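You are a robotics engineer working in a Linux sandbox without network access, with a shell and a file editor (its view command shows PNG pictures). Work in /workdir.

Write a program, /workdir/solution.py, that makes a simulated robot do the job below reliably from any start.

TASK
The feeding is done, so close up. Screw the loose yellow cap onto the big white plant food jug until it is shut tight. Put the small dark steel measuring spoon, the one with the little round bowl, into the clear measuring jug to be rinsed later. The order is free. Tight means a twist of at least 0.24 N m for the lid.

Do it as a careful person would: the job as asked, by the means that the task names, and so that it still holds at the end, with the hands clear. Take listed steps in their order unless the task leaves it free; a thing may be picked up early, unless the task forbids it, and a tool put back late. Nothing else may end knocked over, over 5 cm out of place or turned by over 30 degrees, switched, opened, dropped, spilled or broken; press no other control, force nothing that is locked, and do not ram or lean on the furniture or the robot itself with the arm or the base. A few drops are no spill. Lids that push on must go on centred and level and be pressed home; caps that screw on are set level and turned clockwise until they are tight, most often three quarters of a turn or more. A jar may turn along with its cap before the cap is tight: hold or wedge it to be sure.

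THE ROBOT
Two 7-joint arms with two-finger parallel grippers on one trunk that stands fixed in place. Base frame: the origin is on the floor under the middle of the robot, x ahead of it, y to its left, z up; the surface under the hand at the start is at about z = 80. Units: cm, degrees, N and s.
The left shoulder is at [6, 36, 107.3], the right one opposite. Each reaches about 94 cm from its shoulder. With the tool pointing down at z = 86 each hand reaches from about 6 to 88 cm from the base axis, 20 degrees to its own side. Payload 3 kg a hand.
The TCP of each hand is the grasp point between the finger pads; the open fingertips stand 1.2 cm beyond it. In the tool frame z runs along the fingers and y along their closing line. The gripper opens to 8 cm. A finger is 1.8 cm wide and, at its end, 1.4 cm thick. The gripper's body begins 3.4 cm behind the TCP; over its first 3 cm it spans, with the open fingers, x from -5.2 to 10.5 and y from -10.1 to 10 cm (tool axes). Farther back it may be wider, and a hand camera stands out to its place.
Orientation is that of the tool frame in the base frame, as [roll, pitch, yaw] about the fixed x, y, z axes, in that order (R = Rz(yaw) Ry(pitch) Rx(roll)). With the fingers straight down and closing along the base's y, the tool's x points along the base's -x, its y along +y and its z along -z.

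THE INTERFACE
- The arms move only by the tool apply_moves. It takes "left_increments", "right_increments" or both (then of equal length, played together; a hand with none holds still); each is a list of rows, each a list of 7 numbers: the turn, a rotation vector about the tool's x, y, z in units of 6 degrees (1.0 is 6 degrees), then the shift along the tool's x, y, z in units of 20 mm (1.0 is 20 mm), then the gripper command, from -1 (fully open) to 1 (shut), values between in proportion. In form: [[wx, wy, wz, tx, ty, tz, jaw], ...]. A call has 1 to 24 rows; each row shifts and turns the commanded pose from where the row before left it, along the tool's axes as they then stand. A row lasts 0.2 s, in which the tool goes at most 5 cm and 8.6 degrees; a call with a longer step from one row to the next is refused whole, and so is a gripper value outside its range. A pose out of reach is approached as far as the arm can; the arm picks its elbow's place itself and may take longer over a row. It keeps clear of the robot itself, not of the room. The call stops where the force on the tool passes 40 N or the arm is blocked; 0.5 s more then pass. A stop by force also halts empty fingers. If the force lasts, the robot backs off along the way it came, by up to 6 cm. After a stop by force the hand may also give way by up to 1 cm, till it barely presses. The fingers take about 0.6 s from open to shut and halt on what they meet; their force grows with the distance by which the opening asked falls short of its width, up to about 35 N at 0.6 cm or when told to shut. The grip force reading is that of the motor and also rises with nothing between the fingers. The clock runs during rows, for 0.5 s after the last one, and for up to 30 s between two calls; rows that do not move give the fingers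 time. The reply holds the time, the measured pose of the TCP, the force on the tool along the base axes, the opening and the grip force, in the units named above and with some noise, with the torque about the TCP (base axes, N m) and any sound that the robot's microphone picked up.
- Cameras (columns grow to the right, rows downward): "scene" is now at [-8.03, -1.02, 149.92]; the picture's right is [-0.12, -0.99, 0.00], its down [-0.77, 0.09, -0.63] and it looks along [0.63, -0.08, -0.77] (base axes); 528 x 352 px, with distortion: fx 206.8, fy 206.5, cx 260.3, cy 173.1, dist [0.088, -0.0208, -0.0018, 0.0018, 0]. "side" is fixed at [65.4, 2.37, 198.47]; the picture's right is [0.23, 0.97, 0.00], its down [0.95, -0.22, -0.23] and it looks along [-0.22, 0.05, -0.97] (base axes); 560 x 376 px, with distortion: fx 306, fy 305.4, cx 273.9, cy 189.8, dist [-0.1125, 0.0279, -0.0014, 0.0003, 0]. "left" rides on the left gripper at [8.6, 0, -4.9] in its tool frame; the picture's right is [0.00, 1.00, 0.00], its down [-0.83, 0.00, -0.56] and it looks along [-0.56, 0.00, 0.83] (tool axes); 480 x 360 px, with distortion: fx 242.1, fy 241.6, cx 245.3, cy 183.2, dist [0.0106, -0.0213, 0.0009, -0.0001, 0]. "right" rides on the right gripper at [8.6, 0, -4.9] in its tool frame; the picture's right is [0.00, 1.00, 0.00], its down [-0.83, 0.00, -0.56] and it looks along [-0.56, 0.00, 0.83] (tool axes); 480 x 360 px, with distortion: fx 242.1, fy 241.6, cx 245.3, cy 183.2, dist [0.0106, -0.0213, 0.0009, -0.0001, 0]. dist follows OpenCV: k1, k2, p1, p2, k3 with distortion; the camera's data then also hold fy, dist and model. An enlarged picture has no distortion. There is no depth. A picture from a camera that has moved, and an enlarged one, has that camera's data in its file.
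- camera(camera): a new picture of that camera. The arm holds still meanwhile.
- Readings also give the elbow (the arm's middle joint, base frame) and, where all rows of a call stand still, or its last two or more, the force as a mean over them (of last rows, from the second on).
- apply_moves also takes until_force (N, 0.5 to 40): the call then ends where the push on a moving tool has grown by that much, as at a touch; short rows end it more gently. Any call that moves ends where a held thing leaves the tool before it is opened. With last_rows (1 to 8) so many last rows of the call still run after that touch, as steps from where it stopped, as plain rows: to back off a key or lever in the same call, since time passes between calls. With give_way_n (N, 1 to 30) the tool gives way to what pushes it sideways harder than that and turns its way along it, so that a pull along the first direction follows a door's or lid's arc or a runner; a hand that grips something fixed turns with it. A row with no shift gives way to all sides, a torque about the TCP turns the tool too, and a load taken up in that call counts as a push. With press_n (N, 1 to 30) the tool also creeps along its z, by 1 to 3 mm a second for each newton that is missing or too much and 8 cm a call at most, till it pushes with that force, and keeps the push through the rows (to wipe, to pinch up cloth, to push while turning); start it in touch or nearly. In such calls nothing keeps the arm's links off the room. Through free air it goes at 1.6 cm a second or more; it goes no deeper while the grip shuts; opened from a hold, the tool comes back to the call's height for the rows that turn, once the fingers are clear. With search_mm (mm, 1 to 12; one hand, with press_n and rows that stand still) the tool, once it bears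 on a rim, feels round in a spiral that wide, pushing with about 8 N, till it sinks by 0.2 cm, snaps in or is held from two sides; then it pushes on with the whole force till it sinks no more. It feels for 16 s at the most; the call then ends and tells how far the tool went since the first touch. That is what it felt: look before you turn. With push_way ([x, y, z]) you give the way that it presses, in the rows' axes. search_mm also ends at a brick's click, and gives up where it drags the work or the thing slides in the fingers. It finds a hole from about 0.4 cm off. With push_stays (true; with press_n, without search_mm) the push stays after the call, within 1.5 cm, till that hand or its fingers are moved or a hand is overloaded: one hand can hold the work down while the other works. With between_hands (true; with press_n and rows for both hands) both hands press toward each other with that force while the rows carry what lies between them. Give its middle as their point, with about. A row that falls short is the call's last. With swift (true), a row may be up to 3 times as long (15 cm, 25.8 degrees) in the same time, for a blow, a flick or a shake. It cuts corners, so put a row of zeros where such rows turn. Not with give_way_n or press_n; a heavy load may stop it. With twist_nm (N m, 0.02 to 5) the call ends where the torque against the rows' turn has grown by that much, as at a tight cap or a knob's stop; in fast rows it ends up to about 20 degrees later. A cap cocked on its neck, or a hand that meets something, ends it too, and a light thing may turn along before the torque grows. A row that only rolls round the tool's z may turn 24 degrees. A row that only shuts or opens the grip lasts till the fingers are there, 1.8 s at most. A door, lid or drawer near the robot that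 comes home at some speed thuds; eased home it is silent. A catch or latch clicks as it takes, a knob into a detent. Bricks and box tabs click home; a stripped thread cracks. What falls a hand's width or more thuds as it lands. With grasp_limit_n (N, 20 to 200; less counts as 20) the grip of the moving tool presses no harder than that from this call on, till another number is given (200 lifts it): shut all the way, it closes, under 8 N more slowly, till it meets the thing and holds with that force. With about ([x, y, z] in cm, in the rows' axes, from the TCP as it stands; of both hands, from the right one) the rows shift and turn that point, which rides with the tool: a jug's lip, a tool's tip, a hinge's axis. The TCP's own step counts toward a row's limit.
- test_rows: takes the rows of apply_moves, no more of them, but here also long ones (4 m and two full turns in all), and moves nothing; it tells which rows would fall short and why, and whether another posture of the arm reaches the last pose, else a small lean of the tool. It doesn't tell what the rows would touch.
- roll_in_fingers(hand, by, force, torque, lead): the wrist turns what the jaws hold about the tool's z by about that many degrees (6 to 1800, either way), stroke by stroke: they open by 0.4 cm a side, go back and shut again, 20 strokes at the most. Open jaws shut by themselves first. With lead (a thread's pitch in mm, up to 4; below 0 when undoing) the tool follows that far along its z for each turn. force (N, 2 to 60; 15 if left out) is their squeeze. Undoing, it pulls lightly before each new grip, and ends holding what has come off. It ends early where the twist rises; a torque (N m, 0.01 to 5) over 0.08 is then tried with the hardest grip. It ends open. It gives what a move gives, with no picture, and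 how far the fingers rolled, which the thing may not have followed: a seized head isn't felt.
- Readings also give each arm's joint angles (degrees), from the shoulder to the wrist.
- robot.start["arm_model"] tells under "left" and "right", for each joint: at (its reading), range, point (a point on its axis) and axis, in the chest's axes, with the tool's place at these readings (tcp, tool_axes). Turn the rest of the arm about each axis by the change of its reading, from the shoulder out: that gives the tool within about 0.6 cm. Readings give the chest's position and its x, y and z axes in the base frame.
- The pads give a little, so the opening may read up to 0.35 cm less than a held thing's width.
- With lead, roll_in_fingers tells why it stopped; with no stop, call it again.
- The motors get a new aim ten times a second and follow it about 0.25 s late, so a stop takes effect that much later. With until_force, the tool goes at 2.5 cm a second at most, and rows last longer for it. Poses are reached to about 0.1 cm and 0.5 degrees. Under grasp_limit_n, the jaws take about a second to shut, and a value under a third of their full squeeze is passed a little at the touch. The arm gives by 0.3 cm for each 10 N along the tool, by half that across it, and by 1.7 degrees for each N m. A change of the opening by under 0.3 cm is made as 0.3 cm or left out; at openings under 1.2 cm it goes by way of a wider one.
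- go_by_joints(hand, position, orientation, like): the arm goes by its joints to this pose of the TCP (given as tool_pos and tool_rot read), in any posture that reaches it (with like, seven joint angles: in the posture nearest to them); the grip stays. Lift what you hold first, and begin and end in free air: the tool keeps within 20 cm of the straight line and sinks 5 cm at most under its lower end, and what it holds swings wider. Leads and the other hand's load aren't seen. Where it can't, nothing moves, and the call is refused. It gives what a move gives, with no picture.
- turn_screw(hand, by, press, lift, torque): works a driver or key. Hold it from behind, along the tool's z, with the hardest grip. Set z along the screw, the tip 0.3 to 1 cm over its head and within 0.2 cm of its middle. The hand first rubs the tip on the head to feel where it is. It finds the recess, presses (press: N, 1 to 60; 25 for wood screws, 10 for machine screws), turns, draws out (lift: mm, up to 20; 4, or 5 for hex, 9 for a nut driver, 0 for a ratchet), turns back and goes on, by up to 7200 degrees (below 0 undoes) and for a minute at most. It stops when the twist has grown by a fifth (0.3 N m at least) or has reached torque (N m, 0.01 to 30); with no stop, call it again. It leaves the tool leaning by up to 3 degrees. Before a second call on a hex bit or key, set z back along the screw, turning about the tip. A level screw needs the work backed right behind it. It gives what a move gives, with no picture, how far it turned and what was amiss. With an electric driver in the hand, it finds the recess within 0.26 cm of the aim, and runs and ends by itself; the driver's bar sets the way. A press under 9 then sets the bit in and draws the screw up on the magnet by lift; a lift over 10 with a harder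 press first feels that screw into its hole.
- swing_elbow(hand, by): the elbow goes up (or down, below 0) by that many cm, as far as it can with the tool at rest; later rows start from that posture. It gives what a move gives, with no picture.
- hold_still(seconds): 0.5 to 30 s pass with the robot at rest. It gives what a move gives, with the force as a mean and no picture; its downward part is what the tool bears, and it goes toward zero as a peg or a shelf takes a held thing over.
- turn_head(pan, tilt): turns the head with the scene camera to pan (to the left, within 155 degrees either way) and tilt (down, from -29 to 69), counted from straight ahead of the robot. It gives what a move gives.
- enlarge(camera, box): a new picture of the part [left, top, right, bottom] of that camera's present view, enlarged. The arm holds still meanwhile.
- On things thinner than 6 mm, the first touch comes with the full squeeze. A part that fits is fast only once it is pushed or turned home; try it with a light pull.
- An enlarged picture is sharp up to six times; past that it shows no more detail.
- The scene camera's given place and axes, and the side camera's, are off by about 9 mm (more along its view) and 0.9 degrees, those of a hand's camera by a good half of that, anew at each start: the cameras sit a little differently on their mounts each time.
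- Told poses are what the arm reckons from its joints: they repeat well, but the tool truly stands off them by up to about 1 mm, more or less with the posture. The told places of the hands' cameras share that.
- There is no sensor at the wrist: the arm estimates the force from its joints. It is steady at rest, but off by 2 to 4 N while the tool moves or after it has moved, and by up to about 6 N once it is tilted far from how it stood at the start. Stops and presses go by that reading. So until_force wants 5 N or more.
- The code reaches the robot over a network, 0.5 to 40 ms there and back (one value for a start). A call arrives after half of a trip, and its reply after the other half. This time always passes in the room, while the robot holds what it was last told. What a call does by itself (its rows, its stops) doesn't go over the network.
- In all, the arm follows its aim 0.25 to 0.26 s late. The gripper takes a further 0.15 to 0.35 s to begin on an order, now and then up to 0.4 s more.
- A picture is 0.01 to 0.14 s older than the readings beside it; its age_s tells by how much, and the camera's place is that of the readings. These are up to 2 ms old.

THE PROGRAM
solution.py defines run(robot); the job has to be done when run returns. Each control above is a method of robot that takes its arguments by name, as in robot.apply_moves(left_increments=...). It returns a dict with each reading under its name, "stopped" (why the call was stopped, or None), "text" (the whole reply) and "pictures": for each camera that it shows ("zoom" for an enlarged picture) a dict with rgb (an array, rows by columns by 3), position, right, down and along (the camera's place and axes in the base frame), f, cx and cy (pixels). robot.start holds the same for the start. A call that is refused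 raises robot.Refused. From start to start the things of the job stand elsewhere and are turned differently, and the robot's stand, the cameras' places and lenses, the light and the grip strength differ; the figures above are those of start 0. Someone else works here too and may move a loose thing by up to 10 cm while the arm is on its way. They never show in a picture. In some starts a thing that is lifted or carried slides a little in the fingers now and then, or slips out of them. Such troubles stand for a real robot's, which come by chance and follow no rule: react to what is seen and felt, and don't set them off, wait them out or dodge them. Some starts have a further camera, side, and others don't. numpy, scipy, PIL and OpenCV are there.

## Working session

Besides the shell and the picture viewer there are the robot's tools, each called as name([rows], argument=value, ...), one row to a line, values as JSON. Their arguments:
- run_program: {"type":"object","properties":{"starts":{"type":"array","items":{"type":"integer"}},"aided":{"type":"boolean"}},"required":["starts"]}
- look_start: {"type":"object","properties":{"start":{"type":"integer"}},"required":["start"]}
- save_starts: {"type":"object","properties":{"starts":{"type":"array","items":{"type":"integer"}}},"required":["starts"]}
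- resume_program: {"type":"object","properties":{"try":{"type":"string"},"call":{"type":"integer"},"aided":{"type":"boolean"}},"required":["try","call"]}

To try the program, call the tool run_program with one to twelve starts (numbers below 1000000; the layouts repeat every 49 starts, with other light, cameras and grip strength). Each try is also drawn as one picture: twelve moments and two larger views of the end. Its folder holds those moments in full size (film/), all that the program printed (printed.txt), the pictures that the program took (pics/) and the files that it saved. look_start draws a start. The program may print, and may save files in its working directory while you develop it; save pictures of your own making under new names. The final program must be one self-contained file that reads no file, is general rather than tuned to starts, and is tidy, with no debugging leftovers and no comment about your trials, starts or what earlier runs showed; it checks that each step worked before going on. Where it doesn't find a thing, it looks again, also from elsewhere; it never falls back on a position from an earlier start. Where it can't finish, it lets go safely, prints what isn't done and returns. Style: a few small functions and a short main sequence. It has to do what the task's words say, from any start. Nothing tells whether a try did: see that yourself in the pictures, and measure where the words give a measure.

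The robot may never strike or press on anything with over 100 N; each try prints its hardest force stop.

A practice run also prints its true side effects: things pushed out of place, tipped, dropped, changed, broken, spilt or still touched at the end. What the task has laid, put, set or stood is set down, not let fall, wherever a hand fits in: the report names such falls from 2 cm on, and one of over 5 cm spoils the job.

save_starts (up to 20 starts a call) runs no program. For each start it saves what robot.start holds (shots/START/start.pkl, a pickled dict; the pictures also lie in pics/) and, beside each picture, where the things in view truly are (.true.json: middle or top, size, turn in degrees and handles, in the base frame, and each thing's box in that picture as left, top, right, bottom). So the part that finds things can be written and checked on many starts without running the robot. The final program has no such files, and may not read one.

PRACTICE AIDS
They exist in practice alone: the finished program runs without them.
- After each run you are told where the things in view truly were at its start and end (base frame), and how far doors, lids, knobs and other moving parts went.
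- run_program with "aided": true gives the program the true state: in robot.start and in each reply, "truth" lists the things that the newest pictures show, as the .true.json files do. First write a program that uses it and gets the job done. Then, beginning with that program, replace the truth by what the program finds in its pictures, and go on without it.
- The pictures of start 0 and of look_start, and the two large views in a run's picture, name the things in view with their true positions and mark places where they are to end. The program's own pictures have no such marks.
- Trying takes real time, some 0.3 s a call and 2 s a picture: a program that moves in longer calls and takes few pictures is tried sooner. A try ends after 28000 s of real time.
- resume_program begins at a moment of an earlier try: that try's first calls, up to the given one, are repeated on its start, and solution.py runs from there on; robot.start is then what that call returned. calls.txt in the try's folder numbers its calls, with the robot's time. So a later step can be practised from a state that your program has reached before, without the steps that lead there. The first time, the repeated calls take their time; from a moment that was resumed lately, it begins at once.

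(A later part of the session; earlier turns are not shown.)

```bash
cd /workdir && ls runs/022_start66/pics runs/022_start80/pics | tr '\n' ' '; python3 - <<'E'
import glob,cv2,numpy as np
ims=[]
for s,idx in ((66,range(2,9)),(80,range(2,9)),(76,range(4,10))):
    fs=sorted(glob.glob(f'runs/022_start{s}/pics/*.png'))
    ims+=[cv2.resize(cv2.imread(fs[i]),(320,240),interpolation=cv2.INTER_AREA) for i in idx if i<len(fs)]
ims=ims[:20]
while len(ims)%5: ims.append(ims[0]*0)
cv2.imwrite('dev/a.png',np.vstack([np.hstack(ims[i:i+5]) for i in range(0,len(ims),5)]))
E
```

```text
runs/022_start66/pics: 000_left.json 000_left.png 000_right.json 000_right.png 000_scene.json 000_scene.png 000_side.json 000_side.png 005_scene.json 005_scene.png 007_left.json 007_left.png 008_left.json 008_left.png 016_right.json 016_right.png 035_right.json 035_right.png 039_right.json 039_right.png 058_right.json 058_right.png 062_right.json 062_right.png 075_right.json 075_right.png 083_right.json 083_right.png 102_right.json 102_right.png 106_right.json 106_right.png 116_right.json 116_right.png 120_scene.json 120_scene.png  runs/022_start80/pics: 000_left.json 000_left.png 000_right.json 000_right.png 000_scene.json 000_scene.png 000_side.json 000_side.png 005_scene.json 005_scene.png 007_left.json 007_left.png 008_left.json 008_left.png 016_right.json 016_right.png 032_right.json 032_right.png 038_right.json 038_right.png 057_right.json 057_right.png 061_right.json 061_right.png 080_right.json 080_right.png 089_left.json 089_left.png 108_left.json 108_left.png 112_left.json 112_left.png 131_left.json 131_left.png 134_scene.json 134_scene.png 
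```

View /workdir/dev/a.png

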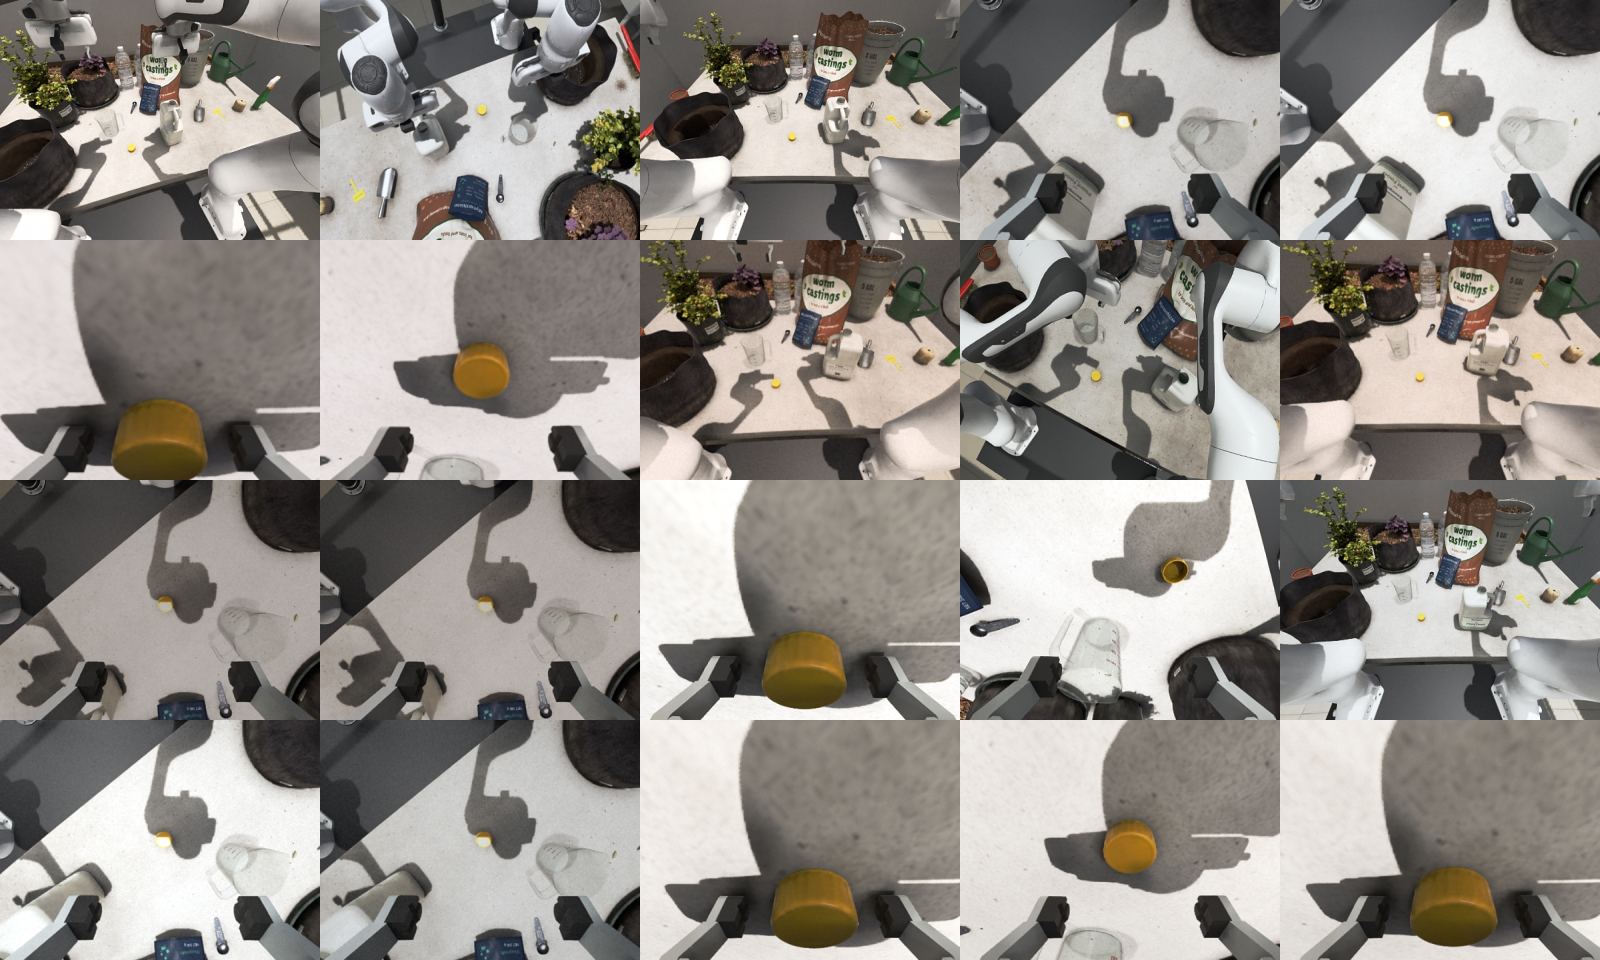

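```bash
cd /workdir && python3 - <<'E'
import glob,cv2,numpy as np
fs=[f'runs/022_start66/pics/{n}_right.png' for n in ('058','062','075')]+[f'runs/022_start80/pics/{n}_right.png' for n in ('038','057','080')]
ims=[cv2.imread(f) for f in fs]
cv2.imwrite('dev/a.png',np.vstack([np.hstack(ims[i:i+3]) for i in (0,3)]))
E
```

```text
(no output)
```

View /workdir/dev/a.png

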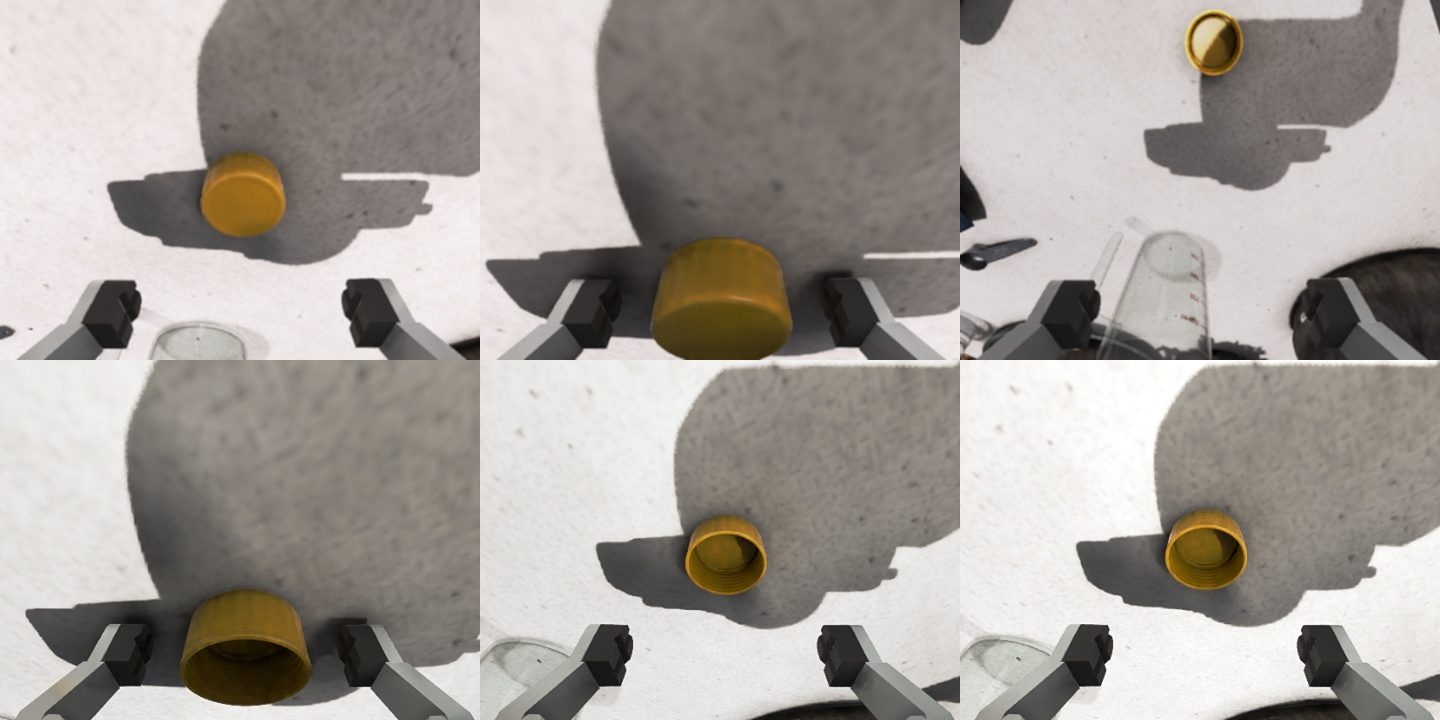

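```bash
cd /workdir && wc -l dev/main.py && sed -n 1,345p dev/main.py
```

```text
694 dev/main.py
"""Puts the measuring spoon into the measuring jug and screws the cap onto the plant food jug.

Lengths are in cm, angles in degrees. A place is (x, y, yaw). "Beaker" is the clear measuring jug.
"""
import itertools
from typing import NamedTuple

import cv2
import numpy as np
from scipy.spatial.transform import Rotation

UP = np.array([0.0, 0.0, 1.0])
TABLE = 80.0
BENCH = np.array([56.0, 0.0, TABLE])
NECK_TOP, RIM_TOP = TABLE + 26.8, TABLE + 14.6
CAP_HEIGHT, CAP_RADIUS = 2.2, 2.4
CAP_GRIP = 1.6
REACH = 70
CAMERA, SIGHT = np.array([8.6, 0.0, -4.9]), np.array([-0.56, 0.0, 0.83])


class Trouble(Exception):
    """A step did not work."""


# Geometry

def direction(degrees):
    a = np.radians(degrees)
    return np.stack([np.cos(a), np.sin(a), 0 * a], -1)


def turn(vector):
    return cv2.Rodrigues(np.asarray(vector, float))[0]


def at(place, height):
    return np.array([place[0], place[1], height])


def apart(a, b):
    return np.hypot(a[0] - b[0], a[1] - b[1])


def grid(*axes):
    return np.array(list(itertools.product(*axes)), float)


def strokes(corners):
    return np.stack([corners[:-1], corners[1:]], 1)


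def line(start, end, count=8):
    return strokes(np.linspace(start, end, count + 1))


def ring(radius, height, count=24):
    return strokes(radius * direction(np.linspace(0, 360, count + 1)) + height * UP)


def mirrored(model):
    return np.vstack([model, model * [1, -1, 1]])


def placed(model, places):
    """The model's points at each of the places."""
    x, y, yaw = places.reshape(-1, 3).T.reshape(3, -1, *[1] * (model.ndim - 1))
    flat = (model[..., 0] + 1j * model[..., 1]) * np.exp(1j * np.radians(yaw)) + x + 1j * y
    return np.stack(np.broadcast_arrays(flat.real, flat.imag, model[..., 2]), -1)


def climb(score, start, steps):
    """Pattern search for the nearest peak of a score that takes many candidates at once."""
    best, moves = np.array(start, float), grid(*[(0, -s, s) if s else (0,) for s in steps])
    for _ in range(4):
        for _ in range(8):
            scores = score(best + moves)
            best = best + moves[scores.argmax()]
            if scores.argmax() == 0:
                break
        moves = moves / 2
    return best, float(scores.max())


# Seeing: each thing is a set of short strokes that should lie along edges of the picture.

NECK = np.vstack([ring(2.0, NECK_TOP), ring(2.09, NECK_TOP - 1.1, 16)])
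RINGS = {'cap': ring(2.3, TABLE + CAP_HEIGHT), 'spoon': ring(1.96, TABLE + 1.9), 'neck': NECK, 'jug': NECK,
         'beaker': np.vstack([ring(5.88, RIM_TOP), ring(4.92, TABLE + 0.1, 16)])}
SPOON = np.vstack([RINGS['spoon'], mirrored(line((-1.7, 1.35, TABLE + 1.75), (-9.4, 0.85, TABLE + 0.3), 14))])
HANDLE = (RIM_TOP - 1.6) * UP + [line((6.3, 1, 0), (9.2, 1, 0)), line((6.3, -1, 0), (9.2, -1, 0)),
                                 strokes(direction(np.linspace(-50, 50, 9)) * 1.2 + [8.7, 0, 0])]
FINGERS = mirrored(np.vstack([
    line((.88, 4.9, .96), (.88, 4.9, -.55), 12), line((.88, 4.82, -.55), (-.88, 4.82, -.55)),
    line((.88, 4.83, -.55), (.88, 5.53, -1.7), 6), line((.88, 4, .96), (.88, 5.38, .96), 10),
    line((.88, 5.38, .96), (.88, 5.38, -.55), 6), line((-.88, 4, -.55), (-.88, 4.7, -.55), 6)]))
GOOD_FIT = {'cap': 0.35, 'spoon': 0.32, 'neck': 0.3, 'jug': 0.31, 'beaker': 0.25}


class View:
    """A picture with its camera, and the direction and clarity of its edges."""

    def __init__(self, picture, shift=0.0, roll=0.0):
        self.picture = picture
        self.eye = np.array(picture['position']) + shift
        self.axes = np.array([picture['right'], picture['down'], picture['along']])
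        self.axes = self.axes @ turn(np.radians(roll) * self.axes[2]).T
        self.rgb = cv2.GaussianBlur(picture['rgb'].astype(np.float32), (0, 0), 0.8)
        edges = ((cv2.Sobel(self.rgb, -1, 0, 1) - 1j * cv2.Sobel(self.rgb, -1, 1, 0)) ** 2).sum(2)
        strength = np.abs(edges)
        edges /= strength + cv2.GaussianBlur(strength, (0, 0), 2) + 3 * np.median(strength) + 20
        self.edges = np.float32(np.dstack([edges.real, edges.imag]))

    def project(self, points):
        """Pixels, as column + i row."""
        x, y, z = np.moveaxis(np.float32(points - self.eye) @ np.float32(self.axes.T), -1, 0)
        z = np.maximum(z, np.hypot(x, y) / 2 + 1e-3)
        x, y, p = x / z, y / z, self.picture
        k1, k2, p1, p2, k3 = p.get('dist', [0] * 5)
        r = x * x + y * y
        bulge = 1 + r * (k1 + r * (k2 + r * k3)) + 2 * (p1 * y + p2 * x)
        return p['cx'] + p['f'] * (x * bulge + p2 * r) + 1j * (p['cy'] + p.get('fy', p['f']) * (y * bulge + p1 * r))

    def agreement(self, models):
        """How well each model's strokes lie along edges."""
        ends = self.project(models)
        way = np.exp(2j * np.angle(ends[..., 1] - ends[..., 0]))
        edges = sample(self.edges, ends.mean(-1))
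        return (edges[..., 0] * way.real + edges[..., 1] * way.imag).mean(-1)

    def colours(self, place, radius, height):
        return sample(self.rgb, self.project(placed(ring(radius, height)[:, 0], place)))[0]

    def fit(self, model, place, turning=0):
        return climb(lambda places: self.agreement(placed(model, places)), place, (0.1, 0.1, turning))


def sample(image, pixels):
    flat = np.complex64(pixels.reshape(-1, pixels.shape[-1]))
    return cv2.remap(image, flat.real.copy(), flat.imag.copy(), cv2.INTER_LINEAR).reshape(*pixels.shape, -1)


def yellowness(rgb):
    return (rgb[..., :2].min(-1) - rgb[..., 2]) / (rgb.max(-1) + 20)


def mount_error(picture, tcp, R):
    """Where the open fingers show in a hand's picture tells how its camera is shifted and rolled."""
    view = View(picture)
    eye, along = (view.eye - tcp) @ R, view.axes[2] @ R

    def score(errors):
        rolls = Rotation.from_rotvec(np.radians(errors[:, 3:]) * along).as_matrix()
        seen = eye + (FINGERS - eye - errors[:, None, None, :3]) @ rolls[:, None]
        return view.agreement(tcp + seen @ R.T)

    errors = grid(*[np.arange(-1.6, 1.61, 0.125)] * 3, [0])
    peaks = [climb(score, errors[i], (0.06, 0.06, 0.06, 0.5)) for i in np.argsort(-score(errors))[:5]]
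    return max(peaks, key=lambda peak: peak[1])


def ring_peaks(view, rings, near, span):
    """The places within span of near where level rings fit the picture best."""
    p = view.picture
    rows, columns = np.indices(view.rgb.shape[:2])[:, ::2, ::2]
    rays = np.dstack([(columns - p['cx']) / p['f'], (rows - p['cy']) / p['f'], np.ones(rows.shape)]) @ view.axes
    places = (view.eye + rays * (rings[0, 0, 2] - view.eye[2]) / np.minimum(rays[..., 2:], -1e-3)) * [1, 1, 0]
    within = np.abs(places[..., :2] - near[:2]).max(-1) < span
    scores = np.zeros(rows.shape, np.float32)
    for row in np.flatnonzero(within.any(1)):
        scores[row, within[row]] = view.agreement(rings + places[row, within[row]][:, None, None])
    peaks = (scores == cv2.dilate(scores, np.ones((3, 3)))) & (scores > 0.05)
    return places[peaks][np.argsort(-scores[peaks])[:12]]


def jug_outline(eye):
    """The near edge of the jug's foot and its two sides, as seen from eye, in the jug's own axes."""
    way = direction(np.linspace(0, 360, 49))
    foot = strokes(way / np.linalg.norm(way / [8.26, 5.8, 1], 5.3, 1)[:, None] + (TABLE + 1.3) * UP)
    near = np.cross(eye - foot[:, 0], foot[:, 1] - foot[:, 0])[:, 2] > 0
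    return np.vstack([foot[near]] + [line(end + 2 * UP, end + 12 * UP) for end in foot[near != np.roll(near, 1), 0]])


def judge_cap(view, place, score):
    wall, around = yellowness(view.colours(place, 2.3, TABLE + 1.5)), yellowness(view.colours(place, 4.5, TABLE + 1))
    return place, score * (np.percentile(wall, 80) - np.median(around) > 0.1)


def judge_spoon(view, place, score):
    turned = place + grid([0], [0], range(0, 360, 3))
    place, score = view.fit(SPOON, turned[view.agreement(placed(SPOON, turned)).argmax()], 1)
    bowl, around = view.colours(place, 1.5, TABLE + 1.9), view.colours(place, 3.3, TABLE + 1)
    return place, score * (np.median(bowl) < 0.65 * np.median(around))


def judge_jug(view, place, score):
    best, shifts = (0.0, 0), grid(*[np.arange(-1.2, 1.3, 0.4)] * 2, [0])
    for yaw in range(0, 180, 4):
        body = jug_outline((view.eye - place) @ turn(np.radians(yaw) * UP))
        if len(body):
            best = max(best, (view.agreement(placed(body, place + shifts + yaw * UP)).max(), yaw))
    return place + best[1] * UP, (score + best[0]) / 2


def judge_beaker(view, place, score):
    turned = place + grid([0], [0], range(0, 360, 2))
    parts = view.agreement(placed(HANDLE, turned))
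    return turned[(parts.min(1) + parts.mean(1)).argmax()], score


def find(view, name, near, span):
    """The place of a thing within span of near, or None."""
    judge = {'cap': judge_cap, 'spoon': judge_spoon, 'jug': judge_jug, 'beaker': judge_beaker}.get(name)
    found = [view.fit(RINGS[name], place) for place in ring_peaks(view, RINGS[name], near, span)]
    if judge:
        found = [judge(view, *candidate) for candidate in found]
    place, score = max(found, key=lambda candidate: candidate[1], default=(None, 0))
    note('find', name, place, score)
    return place if score > GOOD_FIT[name] else None


# Moving

# Balls around the forearm (inward, back from the wrist, radius) and the hand (tool axes, radius).
FOREARM = np.array([(-0.5, 0, 5.2), (4, 0, 5.2), (8.2, 0, 5), (9, 6, 3.6), (8.5, 10, 3.3), (8, 14, 3.3),
                    (5.2, 18, 4.5), (0.5, 22, 5.7), (0, 28, 5.7), (0, 34, 5.7)])
HAND = np.array([(0, 0, z, 4.6) for z in (-13, -17, -21, -24.5)]
                + [(0, y, -5.5, 2) for y in np.linspace(-8.3, 8.3, 9)]
                + [(0, y, z, 3) for y in np.linspace(-7.5, 7.5, 5) for z in (-8, -11)]
                + [(0, y, z, 1.1) for y in (-5, 0, 5) for z in (0, -2)]
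                + [(8.7, 0, -5.3, 2), (5.5, 0, -8, 1.5), (-3.6, 0, -7.4, 1.9), (-3.6, 0, -9.5, 1.9)])


class Posture(NamedTuple):
    """The fingers point down, the camera behind them looking toward heading; lean swings them forward."""
    position: np.ndarray
    heading: float
    lean: float = 0.0

    @property
    def axes(self):
        return Rotation.from_euler('yz', [180 - self.lean, self.heading], degrees=True).as_matrix()

    @property
    def flange(self):
        return self.position - 20.7 * self.axes[:, 2]

    def moved(self, by):
        return self._replace(position=self.position + by)


class Arm:
    def __init__(self, robot, name):
        model, chest = robot.start['arm_model'][name], np.array(robot.start['chest position'])
        self.robot, self.name, self.side = robot, name, 1 if name == 'left' else -1
        self.reply, self.jaw = robot.start, -1.0
        self.zero, self.limits = np.array(model['at']), np.array(model['range']) + [6, -6]
        self.points, self.axes = np.array(model['point']) + chest, np.array(model['axis'])
        self.axes /= np.linalg.norm(self.axes, axis=1, keepdims=True)
        self.tcp, self.tool = model['tcp'] + chest, Rotation.from_matrix(np.transpose(model['tool_axes'])).as_matrix()
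        self.shoulder = self.points[0]
        self.rest = Posture(np.array([36.0, 50.0 * self.side, TABLE + 55]), 0, -20)
        self.mount = mount_error(robot.start['pictures'][name], *self.pose())[0]

    def read(self, what):
        return np.array(self.reply[f'{self.name}_{what}'], float)

    def pose(self):
        return self.read('tool_pos'), Rotation.from_euler('xyz', self.read('tool_rot'), degrees=True).as_matrix()

    def posture(self):
        position, R = self.pose()
        heading = np.degrees(np.arctan2(-R[0, 1], R[1, 1]))
        return Posture(position, heading, np.degrees(np.arctan2(R[:, 2] @ direction(heading), -R[2, 2])))

    def bearing(self, place):
        return np.degrees(np.arctan2(place[1] - self.shoulder[1], place[0] - self.shoulder[0]))

    def stretch(self, posture):
        """How far the wrist is from the shoulder."""
        out = np.cross(posture.axes[:, 2], direction(self.bearing(posture.flange) + 90))
        return np.linalg.norm(posture.flange - 8.8 * out / np.linalg.norm(out) - self.shoulder)

    def forward(self, joints):
        """The tool's position and axes, and each joint's point and axis."""
        R, t, points, axes = np.eye(3), np.zeros(3), [], []
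        for point, axis, angle in zip(self.points, self.axes, np.radians(joints - self.zero)):
            points.append(R @ point + t)
            axes.append(R @ axis)
            R = R @ turn(axis * angle)
            t = points[-1] - R @ point
        return R @ self.tcp + t, R @ self.tool, np.array(points), np.array(axes)

    def solve(self, posture):
        """The joint angles of a posture with the elbow straight up, or None if it is out of reach."""
        if self.stretch(posture) > REACH + 2:
            return None
        R, bearing = posture.axes, self.bearing(posture.flange)
        across = direction(bearing + 90)
        joints = np.array([-self.side * bearing, 20, 0, 100, 0, 70, self.side * (posture.heading - bearing)])
        for _ in range(40):
            tcp, tool, points, axes = self.forward(joints)
            elbow = points[3]
            error = np.r_[posture.position - tcp, 20 * cv2.Rodrigues(R @ tool.T)[0].ravel(),
                          across @ (self.shoulder - elbow)]
            if np.linalg.norm(error) < 0.03:
                joints[6] = (joints[6] - self.limits[6, 0]) % 360 + self.limits[6, 0]
                within = (joints >= self.limits[:, 0]).all() and (joints <= self.limits[:, 1]).all()
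                return joints if within and joints[3] > 38 else None
            jacobian = np.vstack([np.cross(axes, tcp - points).T, 20 * axes.T,
                                  np.cross(axes, elbow - points) @ across * (np.arange(7) < 3)])
            step = np.degrees(jacobian.T @ np.linalg.solve(jacobian @ jacobian.T + 0.3 * np.eye(7), error))
            joints = joints + step * min(1, 20 / np.abs(step).max())
        return None

    def raised(self, posture, height):
        """The posture lifted to a height, and drawn toward the shoulder as far as reach asks."""
        high = posture.moved(max(height - posture.position[2], 0) * UP)
        for _ in range(8):
            if self.stretch(high) > REACH:
                high = high.moved(-3 * direction(self.bearing(high.flange)))
        return high

    def balls(self, joints):
        tcp, tool, points, axes = self.forward(joints)
        elbow, wrist = points[3], points[4]
        back = axes[4] * np.sign(axes[4] @ (elbow - wrist))
        centres = [tcp + HAND[:, :3] @ tool.T, wrist - self.side * FOREARM[:, :1] * axes[5] + FOREARM[:, 1:2] * back,
                   elbow + np.outer([-6, 0, 6], axes[3])]
        return np.vstack(centres), np.r_[HAND[:, 3], FOREARM[:, 2], 6, 6, 6]

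    def call(self, control, **arguments):
        self.reply = getattr(self.robot, control)(**arguments)
        return self.reply['stopped']

    def rows(self, rows, **options):
        rows = [[*map(float, row), self.jaw] for row in rows]
        return self.call('apply_moves', **{f'{self.name}_increments': rows}, **options)

    def grip(self, width):
        self.jaw = 1 - width / 4
        self.rows(np.zeros((2, 6)))
        return float(self.read('width'))

    def holds(self):
```

```bash
cd /workdir && sed -n 345,700p dev/main.py
```

```text
    def holds(self):
        return self.jaw == 1 and self.read('width') > 0.8

    def slide(self, posture, step=2.0, **options):
        """Moves the tool along a straight line; tells whether it was stopped on the way."""
        start, tool = self.pose()
        spin = Rotation.from_matrix(tool.T @ posture.axes).as_rotvec()
        shift = (posture.position - start) @ tool
        count = int(max(np.linalg.norm(shift) / step, np.degrees(np.linalg.norm(spin)) / 7)) + 1
        rows = [np.r_[np.degrees(spin) / 6, shift @ turn(spin * i / count) / 2] / count for i in range(count)]
        return any(self.rows(rows[i:i + 24], **options) for i in range(0, count, 24))

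    def move(self, posture, step=2.0):
        if self.slide(posture, step) or np.linalg.norm(self.pose()[0] - posture.position) > 1:
            raise Trouble(f'the {self.name} hand did not get through')
        note('move', self.name, self.read('joint angles') - self.solve(posture) if self.solve(posture) is not None else None)

    def touch(self, posture):
        """Goes gently toward a posture till it is there or meets something; gives the height reached."""
        self.slide(posture, 0.3, until_force=5)
        return self.pose()[0][2]

    def go(self, posture):
        """Goes through free air, by the joints."""
        angles = Rotation.from_matrix(posture.axes).as_euler('xyz', degrees=True)
        if self.call('go_by_joints', hand=self.name, position=posture.position.tolist(), orientation=angles.tolist(),
                     like=self.solve(posture).tolist()):
            raise Trouble(f'the {self.name} arm was stopped on its way')

    def view(self):
        picture = self.robot.camera(camera=self.name)['pictures'][self.name]
        return View(picture, self.pose()[1] @ self.mount[:3], self.mount[3])


# Upright blocks that hold each jug: middle, half length, half width, rounding, height.
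BLOCKS = {'jug': np.array([(0, 6.5, 3.9, 2, 21.3), (0, 3.5, 2, 2, 23.3), (0, 6.3, 0, 1.3, 24.6), (0, 0, 0, 2.4, 27.4)]),
          'beaker': np.array([(0, 0, 0, 6.1, 14.7), (-5.5, 0, 0, 1.7, 14.7), (7, 2, 0, 1.2, 13.8)])}


def beyond(a, b):
    """The distance from a corner, given how far one is outside each of its two sides."""
    return np.hypot(np.maximum(a, 0), np.maximum(b, 0)) + np.minimum(np.maximum(a, b), 0)


def choose(options, room, ample):
    """The first of the options that has ample room, else the one with the most."""
    best, most = None, 0.2
    for option in options:
        gap = room(*option)
        if gap > most + 0.15:
            best, most = option, gap
        if most > ample:
            break
    if len(option) == 2: note('choose', best and (best[0].name, best[1]), most)
    if best is None:
        raise Trouble('there is no room for the arm')
    return best


class Bench:
    """The robot's two arms and what is known of the things in front of it."""

    def __init__(self, robot):
        self.robot, self.places = robot, {}
        self.arms = [Arm(robot, 'left'), Arm(robot, 'right')]

    def clearance(self, arm, joints):
        """The smallest gap between the arm and the two jugs."""
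        if joints is None:
            return -np.inf
        centres, radii = arm.balls(joints)
        gaps = [np.inf]
        for name in BLOCKS.keys() & self.places.keys():
            place = self.places[name]
            x, y, z = ((centres - at(place, TABLE)) @ turn(np.radians(place[2]) * UP)).T
            for middle, length, width, rounding, height in BLOCKS[name]:
                beside = beyond(np.abs(x - middle) - length, np.abs(y) - width) - rounding
                gaps.append((beyond(beside, z - height) - radii).min())
        return min(*gaps, (centres[:, 2] - radii).min() - TABLE + 5)

    def room(self, arm, low, high=None):
        """The smallest gap on the straight way from a posture to a higher one."""
        high = high or arm.raised(low, low.position[2] + 14)
        return min(self.clearance(arm, arm.solve(low._replace(position=position)))
                   for position in np.linspace(low.position, high.position, 4))

    def route_room(self, arm, up, over, goal):
        start, end = arm.solve(up), arm.solve(over)
        if end is None:
            return -np.inf
        start = arm.read('joint angles') if start is None else start
        crossing = min(self.clearance(arm, joints) for joints in np.linspace(start, end, 16))
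        return min(crossing - 3, self.room(arm, goal, over))

    def travel(self, arm, goal):
        """Rises, crosses over by the joints as low as is safe, and comes down."""
        for other in self.arms:
            if other is not arm and goal is not arm.rest:
                self.park(other)
        start = arm.posture()
        routes = [(arm, arm.raised(start, height), arm.raised(goal, height), goal)
                  for height in TABLE + np.array([26, 32, 38, 44, 50])]
        _, up, over, _ = choose(routes, self.route_room, 1.5)
        if np.linalg.norm(up.position - start.position) > 0.5:
            arm.move(up, 3)
        arm.go(over)
        if np.linalg.norm(over.position - goal.position) > 0.5:
            arm.move(goal)

    def park(self, *arms):
        for arm in arms or self.arms:
            if np.linalg.norm(arm.pose()[0] - arm.rest.position) > 2:
                self.travel(arm, arm.rest)

    def by_distance(self, place):
        return sorted(self.arms, key=lambda arm: apart(arm.shoulder, place))

    def head_view(self, centre, half):
        """An enlarged picture of the part of the bench around centre."""
        whole = View(self.robot.camera(camera='scene')['pictures']['scene'])
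        pixels = whole.project(at(centre, TABLE) + grid([-half, half], [-half, half], [0, 12]))
        box = np.clip([pixels.real.min(), pixels.imag.min(), pixels.real.max(), pixels.imag.max()],
                      0, whole.rgb.shape[1::-1] * 2)
        return View(self.robot.enlarge(camera='scene', box=box.astype(int).tolist())['pictures']['zoom'])

    def hand_views(self, target, arms=None):
        """Pictures of a point from above, each from another side."""
        for lean, aside in ((-26, 0), (-10, 0), (-10, 50), (-10, -50), (5, 0)):
            for arm in arms or self.by_distance(target):
                posture = Posture(target, arm.bearing(target) + aside, lean)
                sight, camera = posture.axes @ SIGHT, posture.axes @ CAMERA
                posture = posture.moved(sight * (TABLE + 40 + camera[2] - target[2]) / sight[2] - camera)
                if arm.solve(posture) is not None:
                    self.travel(arm, posture)
                    yield arm.view()
                    break

    def lookouts(self):
        """Pictures of the whole bench: from the head first, then from the hands."""
        self.park()
        self.robot.turn_head(pan=0, tilt=48)
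        yield self.head_view(BENCH, 38)
        for centre in BENCH + grid([-12, 15], [20, -20], [0]):
            yield self.head_view(centre, 24)
        for centre in BENCH + grid([-12, 15], [16, -16], [0]):
            yield next(self.hand_views(centre))

    def survey(self, *names):
        """Finds roughly where the things are."""
        missing = list(names)
        for view in self.lookouts():
            for name in list(missing):
                place = find(view, name, BENCH, 48)
                if place is not None:
                    self.places[name] = place
                    missing.remove(name)
            if not missing:
                return
        raise Trouble(f"can't find the {' or the '.join(missing)}")

    def inspect(self, name, arms=None):
        """Measures from above where a roughly known thing is."""
        rough = self.places[name]
        for view in self.hand_views(at(rough, RINGS[name][0, 0, 2]), arms):
            if self.look(view, name, 7):
                return
        raise Trouble(f'the {name} is not where it was')

    def look(self, view, name, span):
        """Updates a thing's place from a hand's picture; tells whether it shows within span of it."""
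        place = find(view, 'neck' if name == 'jug' else name, self.places[name], span)
        if place is not None:
            self.places[name] = at(place, self.places[name][2]) if name == 'jug' else place
        return place is not None

    def confirm(self, arm, name):
        """A last look from close by."""
        if not self.look(arm.view(), name, 2):
            raise Trouble(f'the {name} is not where it was')

    def holder(self):
        return next((arm for arm in self.arms if arm.holds()), None)


# The spoon

def spoon_grasp(place, lean):
    return Posture(at(place, TABLE + 1.45) - 8.0 * direction(place[2]), place[2], lean)


def release_postures(bench, arm):
    """The spoon hangs into the beaker, the hand leaning out toward the free place where the spoon lay."""
    x, y, _ = bench.places['spoon'] - bench.places['beaker']
    headings = np.degrees(np.arctan2(y, x)) + np.array([0, 25, -25, -50, -75, -100, -125])
    rim = at(bench.places['beaker'], RIM_TOP + 0.9)
    return [(arm, Posture(rim - 2.5 * direction(heading), heading, -48)) for heading in headings]


def spoon_grasps(bench):
    arms = [arm for arm in bench.by_distance(bench.places['spoon'])
            if any(bench.room(arm, posture.moved(4 * UP)) > 2 for _, posture in release_postures(bench, arm))]
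    return [(arm, spoon_grasp(bench.places['spoon'], lean)) for lean in (10, 0, 18, -10) for arm in arms]


def pick_up_spoon(bench):
    bench.survey('jug', 'beaker', 'spoon')
    for name in ('jug', 'beaker', 'spoon'):
        bench.inspect(name)
    arm, grasp = choose(spoon_grasps(bench), bench.room, 1.5)
    bench.travel(arm, grasp.moved(9 * UP))
    bench.confirm(arm, 'spoon')
    grasp = spoon_grasp(bench.places['spoon'], grasp.lean)
    arm.grip(4)
    arm.move(grasp.moved(2.5 * UP))
    height = arm.touch(grasp.moved(-0.6 * UP))
    note('touch', height)
    if height > grasp.position[2] + 0.5:
        raise Trouble('the hand met something above the spoon')
    grasp = grasp._replace(position=at(grasp.position, height + 0.15))
    arm.move(grasp)
    note('width', arm.grip(0))
    arm.view()
    arm.move(grasp.moved(9 * UP), 1)
    arm.view()
    if not 1.2 < arm.read('width') < 2.9:
        raise Trouble('the spoon is not in the fingers')
    return arm


def put_spoon_in_beaker(bench, arm):
    bench.inspect('beaker', [arm])
    _, low = choose([(arm, posture.moved(4 * UP)) for _, posture in release_postures(bench, arm)], bench.room, 3)
    low = low.moved(-4 * UP)
    bench.travel(arm, low._replace(lean=-58).moved(12 * UP))
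    bench.head_view(bench.places['beaker'], 14)
    arm.move(low._replace(lean=-58).moved(5 * UP))
    arm.slide(low, 0.5, until_force=6)
    arm.view()
    bench.head_view(bench.places['beaker'], 14)
    if not arm.holds():
        raise Trouble('the spoon slipped out of the fingers')
    arm.grip(3)
    arm.move(low.moved(12 * UP))
    arm.grip(8)


def rinse_spoon(bench):
    arm = bench.holder()
    if arm:
        bench.survey('beaker')
    put_spoon_in_beaker(bench, arm or pick_up_spoon(bench))
    next(bench.hand_views(at(bench.places['beaker'], RIM_TOP - 6)))
    bench.park()
    bench.head_view(bench.places['beaker'], 14)


# The cap

def neck_postures(bench, arm, lean, height):
    position = at(bench.places['jug'], height)
    return [(arm, Posture(position, arm.bearing(position) + aside, lean)) for aside in (0, -40, 40, -80, 80, -120, 120)]


def cap_grasps(bench):
    position = at(bench.places['cap'], TABLE + CAP_GRIP)
    arms = [arm for arm in bench.by_distance(bench.places['jug'])
            if any(bench.room(*option) > 3 for option in neck_postures(bench, arm, 0, NECK_TOP + 5))]
    return [(arm, Posture(position, arm.bearing(position) + aside, lean))
            for lean in (0, 10, -10, 20, -20) for arm in arms for aside in sorted(range(-180, 180, 15), key=abs)]


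def pick_up_cap(bench):
    bench.survey('jug', 'cap')
    for name in ('jug', 'cap'):
        bench.inspect(name)
    arm, grasp = choose(cap_grasps(bench), bench.room, 3)
    bench.travel(arm, grasp.moved(7 * UP))
    bench.confirm(arm, 'cap')
    grasp = grasp._replace(position=at(bench.places['cap'], grasp.position[2]))
    arm.move(grasp.moved(3 * UP))
    if arm.touch(grasp) > grasp.position[2] + 0.4:
        raise Trouble('the hand met something above the cap')
    note('width', arm.grip(0))
    arm.view()
    arm.move(grasp.moved(7 * UP), 1)
    if abs(arm.read('width') - 2 * CAP_RADIUS) > 0.4:
        raise Trouble('the cap is not in the fingers')
    bench.grasp = grasp
    return arm


def set_cap_on_neck(bench, arm):
    _, high = choose(neck_postures(bench, arm, bench.grasp.lean, NECK_TOP + 6), bench.room, 3)
    bench.travel(arm, high._replace(lean=-22).moved(5 * direction(high.heading) + 2 * UP))
    bench.confirm(arm, 'jug')
    seat = high._replace(position=at(bench.places['jug'], NECK_TOP))
    arm.move(seat.moved(3.5 * UP))
    arm.view()
    height = arm.touch(seat.moved(-0.6 * UP))
    note('seat', height)
    arm.view()
    if height > NECK_TOP + 0.5:
        arm.rows(np.zeros((3, 6)), press_n=8, search_mm=6, push_way=(-UP @ arm.pose()[1]).tolist())
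        note('search', [l for l in arm.reply['text'].splitlines() if not l.startswith(('left', 'right', 'chest', 'head', 'time'))])
        seat = seat._replace(position=at(arm.pose()[0], NECK_TOP))
        height = arm.pose()[0][2]
        arm.view()
    if height > NECK_TOP + 0.5:
        arm.move(high)
        raise Trouble('the cap did not go onto the neck')
    arm.grip(6.5)
    arm.move(seat._replace(lean=0))


def tighten_cap(bench, arm):
    arm.call('roll_in_fingers', hand=arm.name, by=720, force=30, torque=0.45, lead=4)
    note('roll', [l for l in arm.reply['text'].splitlines() if not l.startswith(('left', 'right', 'chest', 'head', 'time'))], arm.posture())
    arm.grip(8)
    arm.move(arm.posture().moved(7 * UP))
    arm.view()


def close_jug(bench):
    arm = bench.holder()
    if arm:
        bench.survey('jug')
        bench.inspect('jug', [arm])
    arm = arm or pick_up_cap(bench)
    set_cap_on_neck(bench, arm)
    tighten_cap(bench, arm)


def attempt(bench, step):
    for _ in range(3):
        try:
            return step(bench)
        except (Trouble, bench.robot.Refused) as trouble:
            print(f'{step.__name__}: {trouble}')
            note('TROUBLE', trouble)
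            for arm in bench.arms:
                if not arm.holds():
                    arm.grip(8)


def run(robot):
    bench = Bench(robot)
    attempt(bench, rinse_spoon)
    attempt(bench, close_jug)
    bench.park()
    bench.head_view(BENCH, 38)
```

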